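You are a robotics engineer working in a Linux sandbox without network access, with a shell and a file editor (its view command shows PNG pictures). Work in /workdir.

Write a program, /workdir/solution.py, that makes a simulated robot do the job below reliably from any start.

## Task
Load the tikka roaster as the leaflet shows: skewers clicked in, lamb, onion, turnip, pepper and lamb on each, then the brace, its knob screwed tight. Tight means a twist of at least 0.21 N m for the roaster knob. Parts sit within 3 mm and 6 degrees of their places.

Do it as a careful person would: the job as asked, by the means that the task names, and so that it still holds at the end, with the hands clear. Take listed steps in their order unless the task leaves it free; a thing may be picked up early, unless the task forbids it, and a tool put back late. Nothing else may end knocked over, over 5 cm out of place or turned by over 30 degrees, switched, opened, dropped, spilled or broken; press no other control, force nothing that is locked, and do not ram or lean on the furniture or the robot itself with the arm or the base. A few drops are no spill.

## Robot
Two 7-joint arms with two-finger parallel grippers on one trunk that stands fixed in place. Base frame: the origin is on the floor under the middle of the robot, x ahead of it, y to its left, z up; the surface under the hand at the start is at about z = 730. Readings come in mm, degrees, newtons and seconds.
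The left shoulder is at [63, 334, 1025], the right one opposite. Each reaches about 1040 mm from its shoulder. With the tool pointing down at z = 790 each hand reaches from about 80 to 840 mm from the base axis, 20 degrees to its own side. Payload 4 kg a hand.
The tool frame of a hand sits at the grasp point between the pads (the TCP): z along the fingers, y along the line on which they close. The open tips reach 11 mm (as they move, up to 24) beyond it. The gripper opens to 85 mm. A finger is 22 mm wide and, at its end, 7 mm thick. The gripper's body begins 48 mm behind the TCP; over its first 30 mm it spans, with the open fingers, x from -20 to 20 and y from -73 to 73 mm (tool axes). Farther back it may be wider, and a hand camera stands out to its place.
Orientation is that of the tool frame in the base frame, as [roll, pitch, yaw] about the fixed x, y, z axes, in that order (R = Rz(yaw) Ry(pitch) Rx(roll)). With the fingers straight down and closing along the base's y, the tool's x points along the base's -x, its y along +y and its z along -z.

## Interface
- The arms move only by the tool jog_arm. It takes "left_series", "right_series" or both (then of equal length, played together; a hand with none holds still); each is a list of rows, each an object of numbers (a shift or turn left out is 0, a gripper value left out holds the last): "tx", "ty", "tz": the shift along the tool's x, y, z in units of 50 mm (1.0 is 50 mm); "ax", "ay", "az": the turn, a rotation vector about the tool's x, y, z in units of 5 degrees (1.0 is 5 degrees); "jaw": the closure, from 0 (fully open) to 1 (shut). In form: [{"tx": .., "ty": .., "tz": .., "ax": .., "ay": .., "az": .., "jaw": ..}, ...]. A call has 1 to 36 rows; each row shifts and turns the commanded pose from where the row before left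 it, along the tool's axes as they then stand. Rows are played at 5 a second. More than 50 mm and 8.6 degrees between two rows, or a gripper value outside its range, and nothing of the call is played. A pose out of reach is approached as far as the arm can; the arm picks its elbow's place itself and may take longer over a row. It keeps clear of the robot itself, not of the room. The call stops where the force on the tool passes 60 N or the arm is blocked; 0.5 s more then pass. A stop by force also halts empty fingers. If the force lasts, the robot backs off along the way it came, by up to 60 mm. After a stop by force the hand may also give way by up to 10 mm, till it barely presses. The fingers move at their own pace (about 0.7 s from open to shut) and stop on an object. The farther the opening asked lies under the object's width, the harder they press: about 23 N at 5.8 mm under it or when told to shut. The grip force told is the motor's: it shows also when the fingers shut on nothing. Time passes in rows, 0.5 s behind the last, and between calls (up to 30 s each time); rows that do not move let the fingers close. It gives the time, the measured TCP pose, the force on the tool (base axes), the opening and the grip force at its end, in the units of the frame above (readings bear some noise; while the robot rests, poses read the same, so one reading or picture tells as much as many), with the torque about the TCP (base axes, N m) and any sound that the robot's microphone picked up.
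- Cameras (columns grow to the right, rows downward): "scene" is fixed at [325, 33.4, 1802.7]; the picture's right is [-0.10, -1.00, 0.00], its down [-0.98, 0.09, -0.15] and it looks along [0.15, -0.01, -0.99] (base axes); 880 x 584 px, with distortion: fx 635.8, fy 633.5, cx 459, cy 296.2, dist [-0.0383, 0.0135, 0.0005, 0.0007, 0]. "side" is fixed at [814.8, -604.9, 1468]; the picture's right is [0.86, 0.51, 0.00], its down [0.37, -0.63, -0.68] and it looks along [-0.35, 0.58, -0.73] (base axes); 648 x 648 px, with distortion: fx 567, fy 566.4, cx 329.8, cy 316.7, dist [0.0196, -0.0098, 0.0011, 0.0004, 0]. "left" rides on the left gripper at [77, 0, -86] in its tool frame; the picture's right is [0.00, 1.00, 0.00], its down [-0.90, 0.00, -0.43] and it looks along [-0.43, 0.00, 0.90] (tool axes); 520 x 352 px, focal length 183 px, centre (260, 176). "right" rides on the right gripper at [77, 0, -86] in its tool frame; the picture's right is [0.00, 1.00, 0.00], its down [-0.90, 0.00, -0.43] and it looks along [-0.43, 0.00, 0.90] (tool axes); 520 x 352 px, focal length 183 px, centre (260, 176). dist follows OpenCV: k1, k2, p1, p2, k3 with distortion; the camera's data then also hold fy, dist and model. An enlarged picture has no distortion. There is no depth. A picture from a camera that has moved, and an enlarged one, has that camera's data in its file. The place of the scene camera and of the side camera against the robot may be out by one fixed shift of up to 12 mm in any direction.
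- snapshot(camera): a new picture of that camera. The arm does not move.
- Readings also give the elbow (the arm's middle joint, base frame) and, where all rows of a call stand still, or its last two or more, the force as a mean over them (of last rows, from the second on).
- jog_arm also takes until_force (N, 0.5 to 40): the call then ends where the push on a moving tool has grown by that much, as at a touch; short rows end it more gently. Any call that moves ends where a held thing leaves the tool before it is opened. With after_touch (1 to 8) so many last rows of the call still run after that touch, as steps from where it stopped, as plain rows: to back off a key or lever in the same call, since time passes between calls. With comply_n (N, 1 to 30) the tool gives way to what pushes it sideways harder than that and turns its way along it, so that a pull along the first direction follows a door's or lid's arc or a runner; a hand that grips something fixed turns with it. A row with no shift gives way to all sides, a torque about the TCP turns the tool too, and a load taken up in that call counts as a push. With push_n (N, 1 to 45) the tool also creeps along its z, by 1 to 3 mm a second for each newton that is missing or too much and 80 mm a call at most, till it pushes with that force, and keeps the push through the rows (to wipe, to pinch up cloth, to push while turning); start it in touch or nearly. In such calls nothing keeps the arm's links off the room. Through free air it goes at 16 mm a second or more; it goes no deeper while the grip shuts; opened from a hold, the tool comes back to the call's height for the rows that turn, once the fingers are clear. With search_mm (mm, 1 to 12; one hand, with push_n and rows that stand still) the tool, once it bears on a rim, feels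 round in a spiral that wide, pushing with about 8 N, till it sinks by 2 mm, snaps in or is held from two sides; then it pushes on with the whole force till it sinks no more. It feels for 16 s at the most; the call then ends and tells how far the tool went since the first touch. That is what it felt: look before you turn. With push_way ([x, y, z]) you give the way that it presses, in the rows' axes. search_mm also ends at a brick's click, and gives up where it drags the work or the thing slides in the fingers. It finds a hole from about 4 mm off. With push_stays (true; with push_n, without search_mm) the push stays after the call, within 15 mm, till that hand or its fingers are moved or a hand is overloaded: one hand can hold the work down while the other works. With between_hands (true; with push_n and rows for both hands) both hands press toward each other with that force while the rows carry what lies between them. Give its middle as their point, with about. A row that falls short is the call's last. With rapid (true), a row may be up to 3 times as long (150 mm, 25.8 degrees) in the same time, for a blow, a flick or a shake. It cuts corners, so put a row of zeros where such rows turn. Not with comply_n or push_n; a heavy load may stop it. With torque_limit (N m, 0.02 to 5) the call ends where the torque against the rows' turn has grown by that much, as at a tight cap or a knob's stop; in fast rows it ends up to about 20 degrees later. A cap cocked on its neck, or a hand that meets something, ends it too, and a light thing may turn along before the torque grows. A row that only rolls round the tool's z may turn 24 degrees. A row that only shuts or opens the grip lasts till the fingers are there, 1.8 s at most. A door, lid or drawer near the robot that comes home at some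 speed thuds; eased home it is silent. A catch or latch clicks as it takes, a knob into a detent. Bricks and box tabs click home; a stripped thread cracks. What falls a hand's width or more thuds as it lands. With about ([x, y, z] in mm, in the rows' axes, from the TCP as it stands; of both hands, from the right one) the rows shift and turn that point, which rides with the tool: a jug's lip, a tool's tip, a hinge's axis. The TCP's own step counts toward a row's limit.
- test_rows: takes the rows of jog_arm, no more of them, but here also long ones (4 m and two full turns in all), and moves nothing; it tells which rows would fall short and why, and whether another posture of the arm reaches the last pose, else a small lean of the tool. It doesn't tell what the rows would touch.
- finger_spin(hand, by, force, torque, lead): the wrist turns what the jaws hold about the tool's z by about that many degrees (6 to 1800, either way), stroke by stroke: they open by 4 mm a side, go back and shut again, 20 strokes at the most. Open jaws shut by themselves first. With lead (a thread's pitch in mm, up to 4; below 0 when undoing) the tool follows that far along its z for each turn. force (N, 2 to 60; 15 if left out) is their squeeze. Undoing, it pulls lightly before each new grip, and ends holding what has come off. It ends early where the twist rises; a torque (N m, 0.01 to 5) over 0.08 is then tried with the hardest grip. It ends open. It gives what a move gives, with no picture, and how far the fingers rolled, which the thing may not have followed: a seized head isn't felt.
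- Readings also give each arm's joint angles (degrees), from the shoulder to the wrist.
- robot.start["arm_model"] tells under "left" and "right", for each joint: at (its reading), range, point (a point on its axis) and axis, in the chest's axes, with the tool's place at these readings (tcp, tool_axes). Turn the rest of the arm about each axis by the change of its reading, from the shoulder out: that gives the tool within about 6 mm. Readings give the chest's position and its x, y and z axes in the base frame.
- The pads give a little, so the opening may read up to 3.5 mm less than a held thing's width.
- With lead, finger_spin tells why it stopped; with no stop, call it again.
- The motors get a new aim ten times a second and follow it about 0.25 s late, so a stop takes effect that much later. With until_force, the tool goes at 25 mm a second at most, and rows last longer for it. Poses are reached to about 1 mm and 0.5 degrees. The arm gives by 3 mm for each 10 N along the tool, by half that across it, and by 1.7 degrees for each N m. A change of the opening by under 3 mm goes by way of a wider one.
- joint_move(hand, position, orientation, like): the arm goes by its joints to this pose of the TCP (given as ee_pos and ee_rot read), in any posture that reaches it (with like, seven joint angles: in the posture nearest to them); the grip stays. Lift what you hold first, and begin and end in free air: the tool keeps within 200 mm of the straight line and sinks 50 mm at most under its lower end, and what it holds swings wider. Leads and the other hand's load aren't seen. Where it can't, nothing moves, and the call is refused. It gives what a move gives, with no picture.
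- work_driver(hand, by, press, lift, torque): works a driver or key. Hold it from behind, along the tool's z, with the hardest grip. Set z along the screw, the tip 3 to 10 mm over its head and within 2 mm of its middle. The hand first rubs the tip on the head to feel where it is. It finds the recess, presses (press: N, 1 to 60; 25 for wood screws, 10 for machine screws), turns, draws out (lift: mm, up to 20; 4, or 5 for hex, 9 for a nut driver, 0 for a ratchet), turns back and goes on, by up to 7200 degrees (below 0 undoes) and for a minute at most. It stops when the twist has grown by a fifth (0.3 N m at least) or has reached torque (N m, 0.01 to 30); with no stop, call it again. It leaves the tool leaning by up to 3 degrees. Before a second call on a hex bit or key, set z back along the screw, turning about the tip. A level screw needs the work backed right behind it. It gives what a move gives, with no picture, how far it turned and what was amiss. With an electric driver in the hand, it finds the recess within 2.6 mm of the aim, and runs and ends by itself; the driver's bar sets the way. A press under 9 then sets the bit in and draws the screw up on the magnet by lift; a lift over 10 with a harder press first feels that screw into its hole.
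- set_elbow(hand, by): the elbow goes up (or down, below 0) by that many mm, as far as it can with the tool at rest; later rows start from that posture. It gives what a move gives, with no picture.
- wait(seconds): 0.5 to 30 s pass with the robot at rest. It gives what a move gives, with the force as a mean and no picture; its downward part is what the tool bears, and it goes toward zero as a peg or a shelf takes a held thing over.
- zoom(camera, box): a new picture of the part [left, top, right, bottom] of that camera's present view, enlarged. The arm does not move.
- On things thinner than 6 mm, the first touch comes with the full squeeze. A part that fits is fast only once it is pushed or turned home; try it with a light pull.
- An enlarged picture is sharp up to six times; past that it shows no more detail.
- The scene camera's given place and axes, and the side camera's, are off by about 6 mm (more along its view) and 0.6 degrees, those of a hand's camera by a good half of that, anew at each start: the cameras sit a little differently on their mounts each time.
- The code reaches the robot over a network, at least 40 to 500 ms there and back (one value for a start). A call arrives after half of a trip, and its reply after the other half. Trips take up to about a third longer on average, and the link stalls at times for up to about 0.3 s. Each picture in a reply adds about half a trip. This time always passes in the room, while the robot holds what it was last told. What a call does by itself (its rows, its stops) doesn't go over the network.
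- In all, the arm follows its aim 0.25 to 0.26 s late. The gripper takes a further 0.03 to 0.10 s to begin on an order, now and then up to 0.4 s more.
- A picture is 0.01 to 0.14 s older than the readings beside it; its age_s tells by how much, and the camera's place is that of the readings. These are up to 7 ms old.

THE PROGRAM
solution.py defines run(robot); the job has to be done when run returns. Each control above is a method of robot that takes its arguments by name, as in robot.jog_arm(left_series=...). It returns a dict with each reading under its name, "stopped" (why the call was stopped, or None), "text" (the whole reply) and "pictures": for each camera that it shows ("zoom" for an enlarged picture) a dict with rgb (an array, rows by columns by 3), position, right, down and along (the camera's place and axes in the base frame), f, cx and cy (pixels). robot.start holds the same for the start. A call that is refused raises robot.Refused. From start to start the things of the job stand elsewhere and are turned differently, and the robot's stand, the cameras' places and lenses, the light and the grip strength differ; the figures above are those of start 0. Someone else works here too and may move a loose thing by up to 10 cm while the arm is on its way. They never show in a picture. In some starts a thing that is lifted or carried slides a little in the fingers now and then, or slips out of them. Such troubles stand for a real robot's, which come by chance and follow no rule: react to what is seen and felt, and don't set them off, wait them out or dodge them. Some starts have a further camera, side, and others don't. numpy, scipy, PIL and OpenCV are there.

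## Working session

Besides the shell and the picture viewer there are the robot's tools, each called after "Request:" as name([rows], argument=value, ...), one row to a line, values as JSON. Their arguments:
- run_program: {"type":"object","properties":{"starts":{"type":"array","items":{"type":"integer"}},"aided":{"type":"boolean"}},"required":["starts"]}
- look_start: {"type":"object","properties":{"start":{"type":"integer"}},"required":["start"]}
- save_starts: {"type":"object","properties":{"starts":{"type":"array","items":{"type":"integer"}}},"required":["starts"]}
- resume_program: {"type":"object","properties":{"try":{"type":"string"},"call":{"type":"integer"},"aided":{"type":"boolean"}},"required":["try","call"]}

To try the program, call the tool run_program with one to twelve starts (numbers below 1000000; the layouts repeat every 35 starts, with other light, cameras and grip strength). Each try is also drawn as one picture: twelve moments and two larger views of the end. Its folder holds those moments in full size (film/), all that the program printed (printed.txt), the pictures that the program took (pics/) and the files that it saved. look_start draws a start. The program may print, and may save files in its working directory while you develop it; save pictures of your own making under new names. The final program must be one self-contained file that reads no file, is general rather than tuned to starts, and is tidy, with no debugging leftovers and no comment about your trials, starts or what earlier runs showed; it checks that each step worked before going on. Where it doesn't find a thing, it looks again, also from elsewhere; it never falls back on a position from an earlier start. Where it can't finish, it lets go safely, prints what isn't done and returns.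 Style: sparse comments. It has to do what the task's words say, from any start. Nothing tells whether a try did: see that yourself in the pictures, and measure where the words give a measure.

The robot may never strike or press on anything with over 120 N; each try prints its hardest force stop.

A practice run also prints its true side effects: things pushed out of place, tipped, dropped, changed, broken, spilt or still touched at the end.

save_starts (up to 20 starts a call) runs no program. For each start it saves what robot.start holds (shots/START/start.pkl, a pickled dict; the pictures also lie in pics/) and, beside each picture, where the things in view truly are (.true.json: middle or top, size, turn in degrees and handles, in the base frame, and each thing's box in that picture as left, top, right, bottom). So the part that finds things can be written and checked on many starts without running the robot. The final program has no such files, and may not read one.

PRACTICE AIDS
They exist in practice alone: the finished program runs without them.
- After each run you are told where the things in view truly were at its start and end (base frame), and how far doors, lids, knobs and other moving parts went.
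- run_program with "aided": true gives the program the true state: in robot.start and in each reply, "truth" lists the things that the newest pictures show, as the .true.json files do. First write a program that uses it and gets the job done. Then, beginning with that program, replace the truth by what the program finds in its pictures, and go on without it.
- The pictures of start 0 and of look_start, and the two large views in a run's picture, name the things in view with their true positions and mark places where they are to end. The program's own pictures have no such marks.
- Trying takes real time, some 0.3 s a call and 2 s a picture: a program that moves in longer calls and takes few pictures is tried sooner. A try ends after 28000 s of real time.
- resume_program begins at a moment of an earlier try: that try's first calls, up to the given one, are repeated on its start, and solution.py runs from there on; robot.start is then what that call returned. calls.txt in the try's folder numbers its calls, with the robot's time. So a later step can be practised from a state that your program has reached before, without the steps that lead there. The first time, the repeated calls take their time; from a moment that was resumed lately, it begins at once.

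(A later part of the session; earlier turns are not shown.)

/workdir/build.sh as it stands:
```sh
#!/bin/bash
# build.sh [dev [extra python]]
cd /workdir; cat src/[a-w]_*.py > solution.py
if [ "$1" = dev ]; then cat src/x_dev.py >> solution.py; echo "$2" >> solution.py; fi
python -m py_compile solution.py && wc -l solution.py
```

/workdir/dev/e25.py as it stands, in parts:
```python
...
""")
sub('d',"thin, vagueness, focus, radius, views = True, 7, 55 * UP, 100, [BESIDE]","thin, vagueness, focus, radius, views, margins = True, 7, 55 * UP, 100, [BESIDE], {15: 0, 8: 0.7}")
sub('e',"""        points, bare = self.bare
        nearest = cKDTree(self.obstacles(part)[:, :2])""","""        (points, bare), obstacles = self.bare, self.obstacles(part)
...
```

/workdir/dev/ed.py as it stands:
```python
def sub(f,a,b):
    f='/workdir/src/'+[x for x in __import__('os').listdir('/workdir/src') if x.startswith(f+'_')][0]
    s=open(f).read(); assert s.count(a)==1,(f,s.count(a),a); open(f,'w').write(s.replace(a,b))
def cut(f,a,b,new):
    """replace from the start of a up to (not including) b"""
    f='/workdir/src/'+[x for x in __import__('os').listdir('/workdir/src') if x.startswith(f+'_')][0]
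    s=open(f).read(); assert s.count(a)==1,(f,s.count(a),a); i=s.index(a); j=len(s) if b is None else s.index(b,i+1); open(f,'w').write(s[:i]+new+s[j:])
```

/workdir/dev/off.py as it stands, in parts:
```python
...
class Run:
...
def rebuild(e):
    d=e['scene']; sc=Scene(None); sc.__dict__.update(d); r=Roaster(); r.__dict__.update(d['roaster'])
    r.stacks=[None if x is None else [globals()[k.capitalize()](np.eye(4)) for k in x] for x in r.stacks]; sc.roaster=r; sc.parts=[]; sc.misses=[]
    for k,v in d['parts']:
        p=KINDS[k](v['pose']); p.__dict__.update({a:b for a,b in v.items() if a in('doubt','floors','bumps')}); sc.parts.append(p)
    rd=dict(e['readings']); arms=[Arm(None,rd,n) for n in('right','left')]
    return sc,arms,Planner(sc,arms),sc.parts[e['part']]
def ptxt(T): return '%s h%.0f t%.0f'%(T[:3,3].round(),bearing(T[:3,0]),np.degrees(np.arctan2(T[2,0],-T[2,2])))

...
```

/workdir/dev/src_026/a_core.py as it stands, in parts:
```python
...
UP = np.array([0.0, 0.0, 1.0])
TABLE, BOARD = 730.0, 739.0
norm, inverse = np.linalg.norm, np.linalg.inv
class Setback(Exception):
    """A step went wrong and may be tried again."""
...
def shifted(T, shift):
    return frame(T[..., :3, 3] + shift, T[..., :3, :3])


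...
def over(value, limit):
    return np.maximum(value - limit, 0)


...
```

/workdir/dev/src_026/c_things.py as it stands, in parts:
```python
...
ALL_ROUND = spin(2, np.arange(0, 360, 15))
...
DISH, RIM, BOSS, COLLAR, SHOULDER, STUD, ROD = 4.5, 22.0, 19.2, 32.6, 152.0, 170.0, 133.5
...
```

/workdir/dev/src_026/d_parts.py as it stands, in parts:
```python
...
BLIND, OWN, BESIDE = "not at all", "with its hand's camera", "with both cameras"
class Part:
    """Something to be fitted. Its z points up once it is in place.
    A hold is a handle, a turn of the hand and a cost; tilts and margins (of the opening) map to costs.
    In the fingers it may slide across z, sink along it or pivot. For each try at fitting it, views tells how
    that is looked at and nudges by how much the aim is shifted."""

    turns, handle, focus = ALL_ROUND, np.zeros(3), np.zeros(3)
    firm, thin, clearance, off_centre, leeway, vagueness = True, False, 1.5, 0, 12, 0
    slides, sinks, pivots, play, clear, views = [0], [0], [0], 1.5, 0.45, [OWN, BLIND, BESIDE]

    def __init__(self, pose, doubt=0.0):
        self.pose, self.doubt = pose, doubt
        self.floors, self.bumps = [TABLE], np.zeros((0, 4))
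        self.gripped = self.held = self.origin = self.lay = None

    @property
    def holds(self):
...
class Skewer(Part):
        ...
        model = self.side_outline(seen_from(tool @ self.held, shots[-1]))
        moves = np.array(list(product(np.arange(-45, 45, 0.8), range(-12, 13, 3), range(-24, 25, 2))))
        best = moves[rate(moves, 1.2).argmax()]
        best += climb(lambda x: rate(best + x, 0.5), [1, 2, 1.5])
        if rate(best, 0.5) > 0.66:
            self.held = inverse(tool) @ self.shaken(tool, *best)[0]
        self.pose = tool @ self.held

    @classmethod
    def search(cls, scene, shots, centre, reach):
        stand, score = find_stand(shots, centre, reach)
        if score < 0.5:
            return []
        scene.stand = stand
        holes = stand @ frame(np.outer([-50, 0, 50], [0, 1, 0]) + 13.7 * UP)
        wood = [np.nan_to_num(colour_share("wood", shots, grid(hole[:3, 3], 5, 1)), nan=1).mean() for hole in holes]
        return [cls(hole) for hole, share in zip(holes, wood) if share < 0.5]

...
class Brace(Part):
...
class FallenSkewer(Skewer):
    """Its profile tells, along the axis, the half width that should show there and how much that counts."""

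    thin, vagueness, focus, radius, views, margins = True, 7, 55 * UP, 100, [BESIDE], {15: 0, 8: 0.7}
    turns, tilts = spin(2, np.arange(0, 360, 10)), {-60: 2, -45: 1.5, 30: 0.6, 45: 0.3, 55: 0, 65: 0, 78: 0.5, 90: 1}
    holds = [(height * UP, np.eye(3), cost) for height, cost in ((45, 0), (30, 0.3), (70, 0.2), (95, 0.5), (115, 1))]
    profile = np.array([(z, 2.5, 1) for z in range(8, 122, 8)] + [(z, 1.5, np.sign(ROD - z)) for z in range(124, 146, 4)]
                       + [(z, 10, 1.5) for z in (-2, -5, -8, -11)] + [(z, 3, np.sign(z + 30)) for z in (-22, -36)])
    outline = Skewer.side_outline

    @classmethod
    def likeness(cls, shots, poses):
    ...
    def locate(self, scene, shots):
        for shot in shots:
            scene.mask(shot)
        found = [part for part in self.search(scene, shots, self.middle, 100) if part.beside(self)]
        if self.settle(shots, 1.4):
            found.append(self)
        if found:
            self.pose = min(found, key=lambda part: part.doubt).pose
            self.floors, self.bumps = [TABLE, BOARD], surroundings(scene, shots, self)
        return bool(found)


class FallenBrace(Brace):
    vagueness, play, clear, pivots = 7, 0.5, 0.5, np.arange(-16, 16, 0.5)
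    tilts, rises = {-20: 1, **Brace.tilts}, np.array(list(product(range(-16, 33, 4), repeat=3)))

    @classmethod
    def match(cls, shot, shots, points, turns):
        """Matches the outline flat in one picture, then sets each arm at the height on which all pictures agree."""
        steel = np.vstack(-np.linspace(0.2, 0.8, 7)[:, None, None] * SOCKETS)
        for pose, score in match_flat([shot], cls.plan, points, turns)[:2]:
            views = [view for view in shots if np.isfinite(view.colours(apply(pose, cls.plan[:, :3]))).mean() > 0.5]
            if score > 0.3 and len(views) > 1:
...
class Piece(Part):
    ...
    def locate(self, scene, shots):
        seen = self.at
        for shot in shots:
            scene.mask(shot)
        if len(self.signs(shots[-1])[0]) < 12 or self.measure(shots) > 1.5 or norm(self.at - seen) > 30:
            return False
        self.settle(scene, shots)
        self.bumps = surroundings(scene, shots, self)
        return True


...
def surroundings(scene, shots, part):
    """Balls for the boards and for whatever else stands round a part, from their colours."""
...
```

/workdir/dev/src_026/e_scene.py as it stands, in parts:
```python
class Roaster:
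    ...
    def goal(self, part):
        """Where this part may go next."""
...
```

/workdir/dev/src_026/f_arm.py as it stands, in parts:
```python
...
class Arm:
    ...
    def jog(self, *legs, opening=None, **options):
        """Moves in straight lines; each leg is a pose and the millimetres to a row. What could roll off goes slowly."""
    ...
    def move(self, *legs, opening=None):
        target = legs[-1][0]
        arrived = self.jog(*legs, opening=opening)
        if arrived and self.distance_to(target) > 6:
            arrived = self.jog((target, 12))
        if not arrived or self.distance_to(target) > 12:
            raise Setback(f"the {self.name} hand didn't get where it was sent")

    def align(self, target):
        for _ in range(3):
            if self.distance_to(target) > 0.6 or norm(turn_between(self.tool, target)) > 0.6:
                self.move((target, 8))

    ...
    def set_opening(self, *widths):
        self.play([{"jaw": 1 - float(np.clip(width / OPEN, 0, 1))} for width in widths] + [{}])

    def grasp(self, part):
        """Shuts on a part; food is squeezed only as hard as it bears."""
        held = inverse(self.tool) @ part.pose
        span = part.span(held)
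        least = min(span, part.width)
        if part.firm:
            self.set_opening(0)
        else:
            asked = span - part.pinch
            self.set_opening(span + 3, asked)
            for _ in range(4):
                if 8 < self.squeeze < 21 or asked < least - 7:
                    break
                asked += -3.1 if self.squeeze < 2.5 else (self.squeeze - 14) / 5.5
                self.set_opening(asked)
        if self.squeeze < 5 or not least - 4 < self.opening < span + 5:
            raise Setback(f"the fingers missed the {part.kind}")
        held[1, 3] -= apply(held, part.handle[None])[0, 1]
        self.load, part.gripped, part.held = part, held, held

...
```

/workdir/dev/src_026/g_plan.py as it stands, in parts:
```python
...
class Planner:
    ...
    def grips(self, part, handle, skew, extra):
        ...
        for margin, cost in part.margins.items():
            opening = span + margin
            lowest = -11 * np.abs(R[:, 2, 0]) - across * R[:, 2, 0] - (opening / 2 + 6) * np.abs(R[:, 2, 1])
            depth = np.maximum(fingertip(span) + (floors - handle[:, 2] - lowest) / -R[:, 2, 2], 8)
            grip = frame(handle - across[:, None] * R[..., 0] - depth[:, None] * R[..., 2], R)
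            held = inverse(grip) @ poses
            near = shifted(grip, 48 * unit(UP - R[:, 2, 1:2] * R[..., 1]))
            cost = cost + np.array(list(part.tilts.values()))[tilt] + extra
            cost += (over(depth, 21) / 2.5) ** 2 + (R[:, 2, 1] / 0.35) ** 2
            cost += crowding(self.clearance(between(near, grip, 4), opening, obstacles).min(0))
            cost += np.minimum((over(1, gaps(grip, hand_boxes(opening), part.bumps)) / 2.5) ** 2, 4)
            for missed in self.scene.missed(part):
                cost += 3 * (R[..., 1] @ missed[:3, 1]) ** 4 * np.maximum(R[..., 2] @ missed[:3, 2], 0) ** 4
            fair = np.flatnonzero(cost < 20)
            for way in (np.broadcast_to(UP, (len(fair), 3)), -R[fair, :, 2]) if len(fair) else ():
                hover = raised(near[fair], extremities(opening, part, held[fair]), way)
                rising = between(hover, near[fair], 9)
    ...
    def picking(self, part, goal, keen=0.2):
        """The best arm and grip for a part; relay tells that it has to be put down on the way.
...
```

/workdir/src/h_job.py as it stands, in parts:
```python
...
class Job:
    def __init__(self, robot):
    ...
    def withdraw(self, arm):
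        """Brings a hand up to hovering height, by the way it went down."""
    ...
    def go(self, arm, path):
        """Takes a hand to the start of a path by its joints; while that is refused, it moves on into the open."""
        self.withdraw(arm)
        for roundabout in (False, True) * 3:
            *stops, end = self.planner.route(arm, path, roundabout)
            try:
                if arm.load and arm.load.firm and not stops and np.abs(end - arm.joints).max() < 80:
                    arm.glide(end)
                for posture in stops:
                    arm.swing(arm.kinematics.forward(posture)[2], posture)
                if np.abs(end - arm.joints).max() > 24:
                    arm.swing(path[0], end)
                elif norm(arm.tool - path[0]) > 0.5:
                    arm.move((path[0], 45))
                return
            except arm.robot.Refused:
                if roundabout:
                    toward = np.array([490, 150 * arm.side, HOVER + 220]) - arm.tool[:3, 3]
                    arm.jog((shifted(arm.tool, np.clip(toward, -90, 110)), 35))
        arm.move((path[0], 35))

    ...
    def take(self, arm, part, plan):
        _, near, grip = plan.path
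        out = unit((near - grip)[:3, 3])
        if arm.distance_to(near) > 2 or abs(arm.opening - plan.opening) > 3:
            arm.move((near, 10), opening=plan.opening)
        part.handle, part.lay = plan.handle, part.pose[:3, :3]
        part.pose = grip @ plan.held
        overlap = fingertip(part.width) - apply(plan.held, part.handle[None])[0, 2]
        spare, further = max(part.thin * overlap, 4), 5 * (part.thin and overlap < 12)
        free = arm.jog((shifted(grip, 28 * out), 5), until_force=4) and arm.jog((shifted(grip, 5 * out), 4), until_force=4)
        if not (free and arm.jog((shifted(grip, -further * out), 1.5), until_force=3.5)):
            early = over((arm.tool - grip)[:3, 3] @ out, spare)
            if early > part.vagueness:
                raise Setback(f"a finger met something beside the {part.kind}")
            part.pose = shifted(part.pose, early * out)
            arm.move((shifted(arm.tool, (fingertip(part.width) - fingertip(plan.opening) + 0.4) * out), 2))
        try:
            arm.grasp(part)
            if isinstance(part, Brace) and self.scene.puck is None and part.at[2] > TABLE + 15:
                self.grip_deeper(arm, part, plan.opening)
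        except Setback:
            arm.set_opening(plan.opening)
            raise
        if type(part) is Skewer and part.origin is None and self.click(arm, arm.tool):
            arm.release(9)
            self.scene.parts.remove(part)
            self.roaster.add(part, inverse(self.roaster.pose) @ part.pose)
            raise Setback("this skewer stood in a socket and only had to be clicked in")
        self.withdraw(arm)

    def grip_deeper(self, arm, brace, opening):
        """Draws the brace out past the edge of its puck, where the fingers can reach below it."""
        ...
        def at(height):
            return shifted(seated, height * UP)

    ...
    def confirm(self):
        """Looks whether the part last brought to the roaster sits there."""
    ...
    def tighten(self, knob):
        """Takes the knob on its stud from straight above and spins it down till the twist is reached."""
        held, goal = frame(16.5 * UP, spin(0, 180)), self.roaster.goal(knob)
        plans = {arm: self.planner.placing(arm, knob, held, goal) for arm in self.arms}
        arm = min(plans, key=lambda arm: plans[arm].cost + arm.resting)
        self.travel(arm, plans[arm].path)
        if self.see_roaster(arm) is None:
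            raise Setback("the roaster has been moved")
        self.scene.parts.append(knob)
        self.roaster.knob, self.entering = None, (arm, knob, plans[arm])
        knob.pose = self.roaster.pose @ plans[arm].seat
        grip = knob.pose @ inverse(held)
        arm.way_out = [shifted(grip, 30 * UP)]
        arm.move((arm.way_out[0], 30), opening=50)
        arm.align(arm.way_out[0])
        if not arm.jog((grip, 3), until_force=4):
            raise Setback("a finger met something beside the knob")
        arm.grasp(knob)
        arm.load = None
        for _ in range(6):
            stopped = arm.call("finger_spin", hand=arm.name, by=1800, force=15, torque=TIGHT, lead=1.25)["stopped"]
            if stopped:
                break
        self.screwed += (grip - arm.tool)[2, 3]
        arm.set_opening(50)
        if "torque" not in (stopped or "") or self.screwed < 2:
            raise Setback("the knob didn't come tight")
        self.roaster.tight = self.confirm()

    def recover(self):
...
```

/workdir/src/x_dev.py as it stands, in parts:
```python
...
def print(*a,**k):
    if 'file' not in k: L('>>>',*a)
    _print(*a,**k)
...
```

View /workdir/v/a.png

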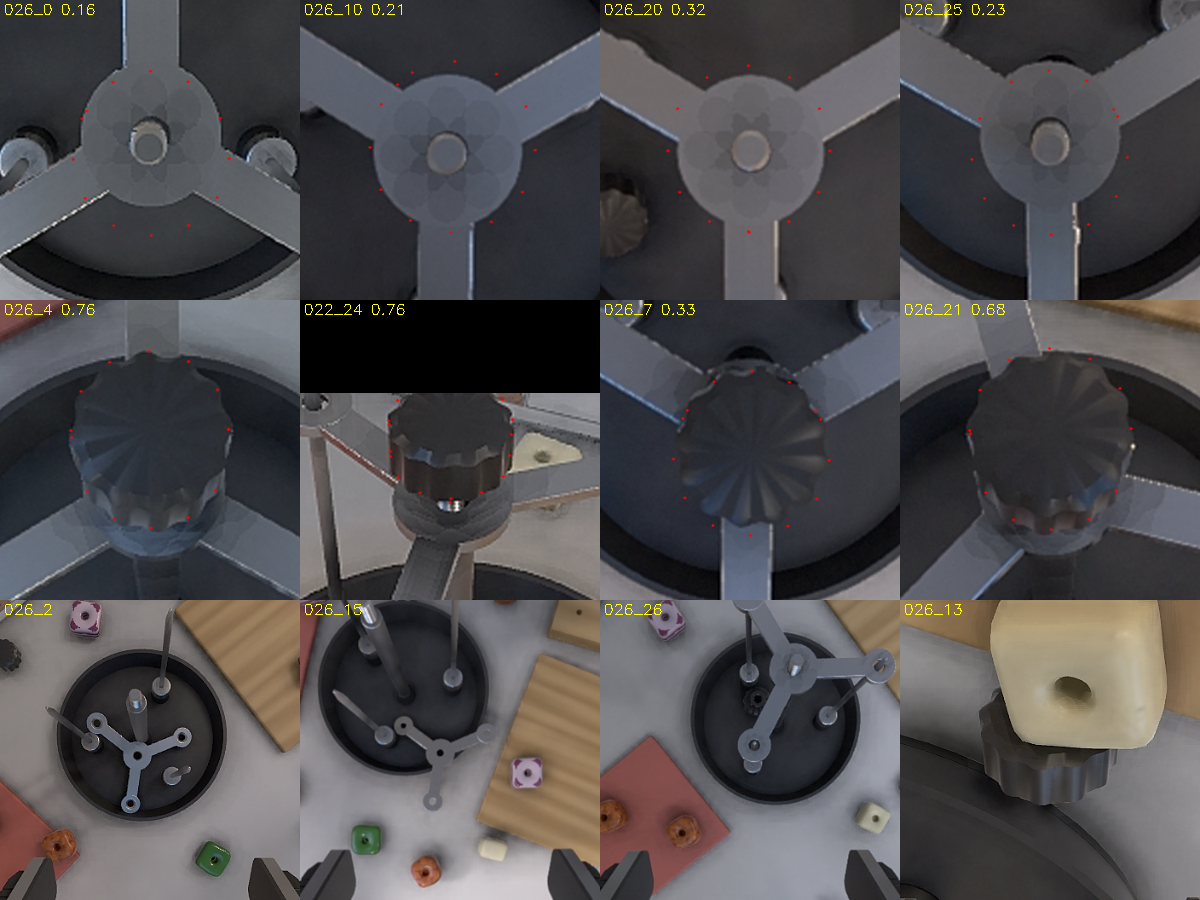

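```bash
cd /workdir/dev; export OMP_NUM_THREADS=1 OPENBLAS_NUM_THREADS=1; cat > e27.py <<'E'
from ed import *
sub('f',"""        held = inverse(self.tool) @ part.pose
        span = part.span(held)""","""        held, before = inverse(self.tool) @ part.pose, self.opening
        span = part.span(held)""")
sub('f',"""            raise Setback(f"the fingers missed""","""            self.set_opening(before)
            raise Setback(f"the fingers missed""")
sub('h',"""        try:
            arm.grasp(part)
            if isinstance(part, Brace) and self.scene.puck is None and part.at[2] > TABLE + 15:
                self.grip_deeper(arm, part, plan.opening)
        except Setback:
            arm.set_opening(plan.opening)
            raise
""","""        arm.grasp(part)
        if type(part) is Brace and self.scene.puck is None and part.at[2] > TABLE + 15:
            self.grip_deeper(arm, part, plan.opening)
""")
cut('h',"        self.scene.parts.append(knob)\n","        for _ in range(6):","""        knob.pose = self.roaster.pose @ plans[arm].seat
        grip = knob.pose @ inverse(held)
        arm.way_out = [shifted(grip, 30 * UP)]
        arm.move((arm.way_out[0], 30), opening=50)
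        arm.align(arm.way_out[0])
        if not arm.jog((grip, 3), until_force=4):
            raise Setback("a finger met something beside the knob")
        self.roaster.knob = None  # it counts as lost unless the fingers find it
        arm.grasp(knob)
        self.roaster.knob, arm.load = knob, None
""")
sub('h',"""        self.roaster.tight = self.confirm()
""","""        self.withdraw(arm)
        self.roaster.tight = True
""")
sub('d',"""        self.floors, self.bumps = [TABLE, BOARD], surroundings(scene, shots, self)
        return quality""","""        self.bumps = surroundings(scene, shots, self)
        return quality""")
sub('d',"""    @classmethod
    def match(cls, shot""","""    def __init__(self, pose, doubt=0.0):
        super().__init__(pose, doubt)
        self.floors = TABLE + np.arange(0, 25, 4.5)

    @classmethod
    def match(cls, shot""")
sub('d',"""        self.pose, self.doubt = pose, doubt
        self.floors, self.bumps = [TABLE], np.zeros((0, 4))
""","""        self.pose, self.doubt = pose, doubt
""")
cut('d',"    def __init__(self, pose, doubt=0.0):\n        super().__init__(pose, doubt)\n        self.floors = TABLE","    @classmethod\n    def match","")
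sub('d',"""    turns, handle, focus = ALL_ROUND, np.zeros(3), np.zeros(3)
""","""    turns, handle, focus, floors, bumps = ALL_ROUND, np.zeros(3), np.zeros(3), [TABLE], np.zeros((0, 4))
""")
sub('d',"""    tilts, rises = {-20: 1, **Brace.tilts},""","""    tilts, margins, floors = {-20: 1, **Brace.tilts, 55: 1.5}, {14: 0, 8: 0.7}, TABLE + np.arange(0, 25, 4.5)
    rises =""")
sub('d',"""            self.floors, self.bumps = [TABLE, BOARD], surroundings(scene, shots, self)
        return bool""","""            self.bumps = surroundings(scene, shots, self)
        return bool""")
sub('d',"thin, vagueness, focus, radius, views, margins = True, 7, 55 * UP, 100, [BESIDE], {15: 0, 8: 0.7}","""thin, vagueness, focus, radius, views = True, 7, 55 * UP, 100, [BESIDE]
    margins, floors = {15: 0, 8: 0.7}, [TABLE, TABLE + DISH, BOARD]""")
sub('g',"(over(depth, 21) / 2.5) ** 2 + (R","(over(depth, 21) / 2.5) ** 2 + (part.vagueness > 5) * over(depth, 12) / 3 + (R")
E
python e27.py; sed -n '/def tighten/,/def recover/p' ../src/h_job.py; cat > h1.py <<'E'
from off import *
for nm in sys.argv[1:]:
    r=Run(nm); e=[e for e in r.EV if e['name']=='hard'][0]; sc,arms,pl,part=rebuild(e); part.__dict__.pop('floors',None) if 'Fallen' in type(part).__name__ else None
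    t=time.time(); p=pl.picking(part,sc.roaster.goal(part)); print(nm,type(part).__name__,p.cost,p.cost<99 and (p.arm.name,ptxt(p.path[2]),p.held[:3,3],p.relay),time.time()-t)
E
python h1.py 026_2 026_15 026_26
```

```text
    def tighten(self, knob):
        """Takes the knob on its stud from straight above and spins it down till the twist is reached."""
        held, goal = frame(16.5 * UP, spin(0, 180)), self.roaster.goal(knob)
        plans = {arm: self.planner.placing(arm, knob, held, goal) for arm in self.arms}
        arm = min(plans, key=lambda arm: plans[arm].cost + arm.resting)
        self.travel(arm, plans[arm].path)
        if self.see_roaster(arm) is None:
            raise Setback("the roaster has been moved")
        knob.pose = self.roaster.pose @ plans[arm].seat
        grip = knob.pose @ inverse(held)
        arm.way_out = [shifted(grip, 30 * UP)]
        arm.move((arm.way_out[0], 30), opening=50)
        arm.align(arm.way_out[0])
        if not arm.jog((grip, 3), until_force=4):
            raise Setback("a finger met something beside the knob")
        self.roaster.knob = None  # it counts as lost unless the fingers find it
        arm.grasp(knob)
        self.roaster.knob, arm.load = knob, None
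        for _ in range(6):
            stopped = arm.call("finger_spin", hand=arm.name, by=1800, force=15, torque=TIGHT, lead=1.25)["stopped"]
            if stopped:
                break
        self.screwed += (grip - arm.tool)[2, 3]
        arm.set_opening(50)
        if "torque" not in (stopped or "") or self.screwed < 2:
            raise Setback("the knob didn't come tight")
        self.withdraw(arm)
        self.roaster.tight = True

    def recover(self):
026_2 FallenBrace 23.24130892752711 ('left', '[529. 170. 761.] h-49 t19', array([30.74, -0.  , 19.16]), np.False_) 0.6114904880523682
026_15 FallenBrace 16.50399405607449 ('right', '[483.  13. 778.] h16 t15', array([29.13,  0.  , 31.63]), np.False_) 0.5668513774871826
026_26 Knob inf False 0.6071386337280273
```

```bash
cd /workdir; ./build.sh dev "LIMIT=2600; DROPS.update(brace=1,knob=1)"; python -c "import solution"; rm -rf dev/src_027; cp -r src dev/src_027
```

```text
2440 solution.py
```

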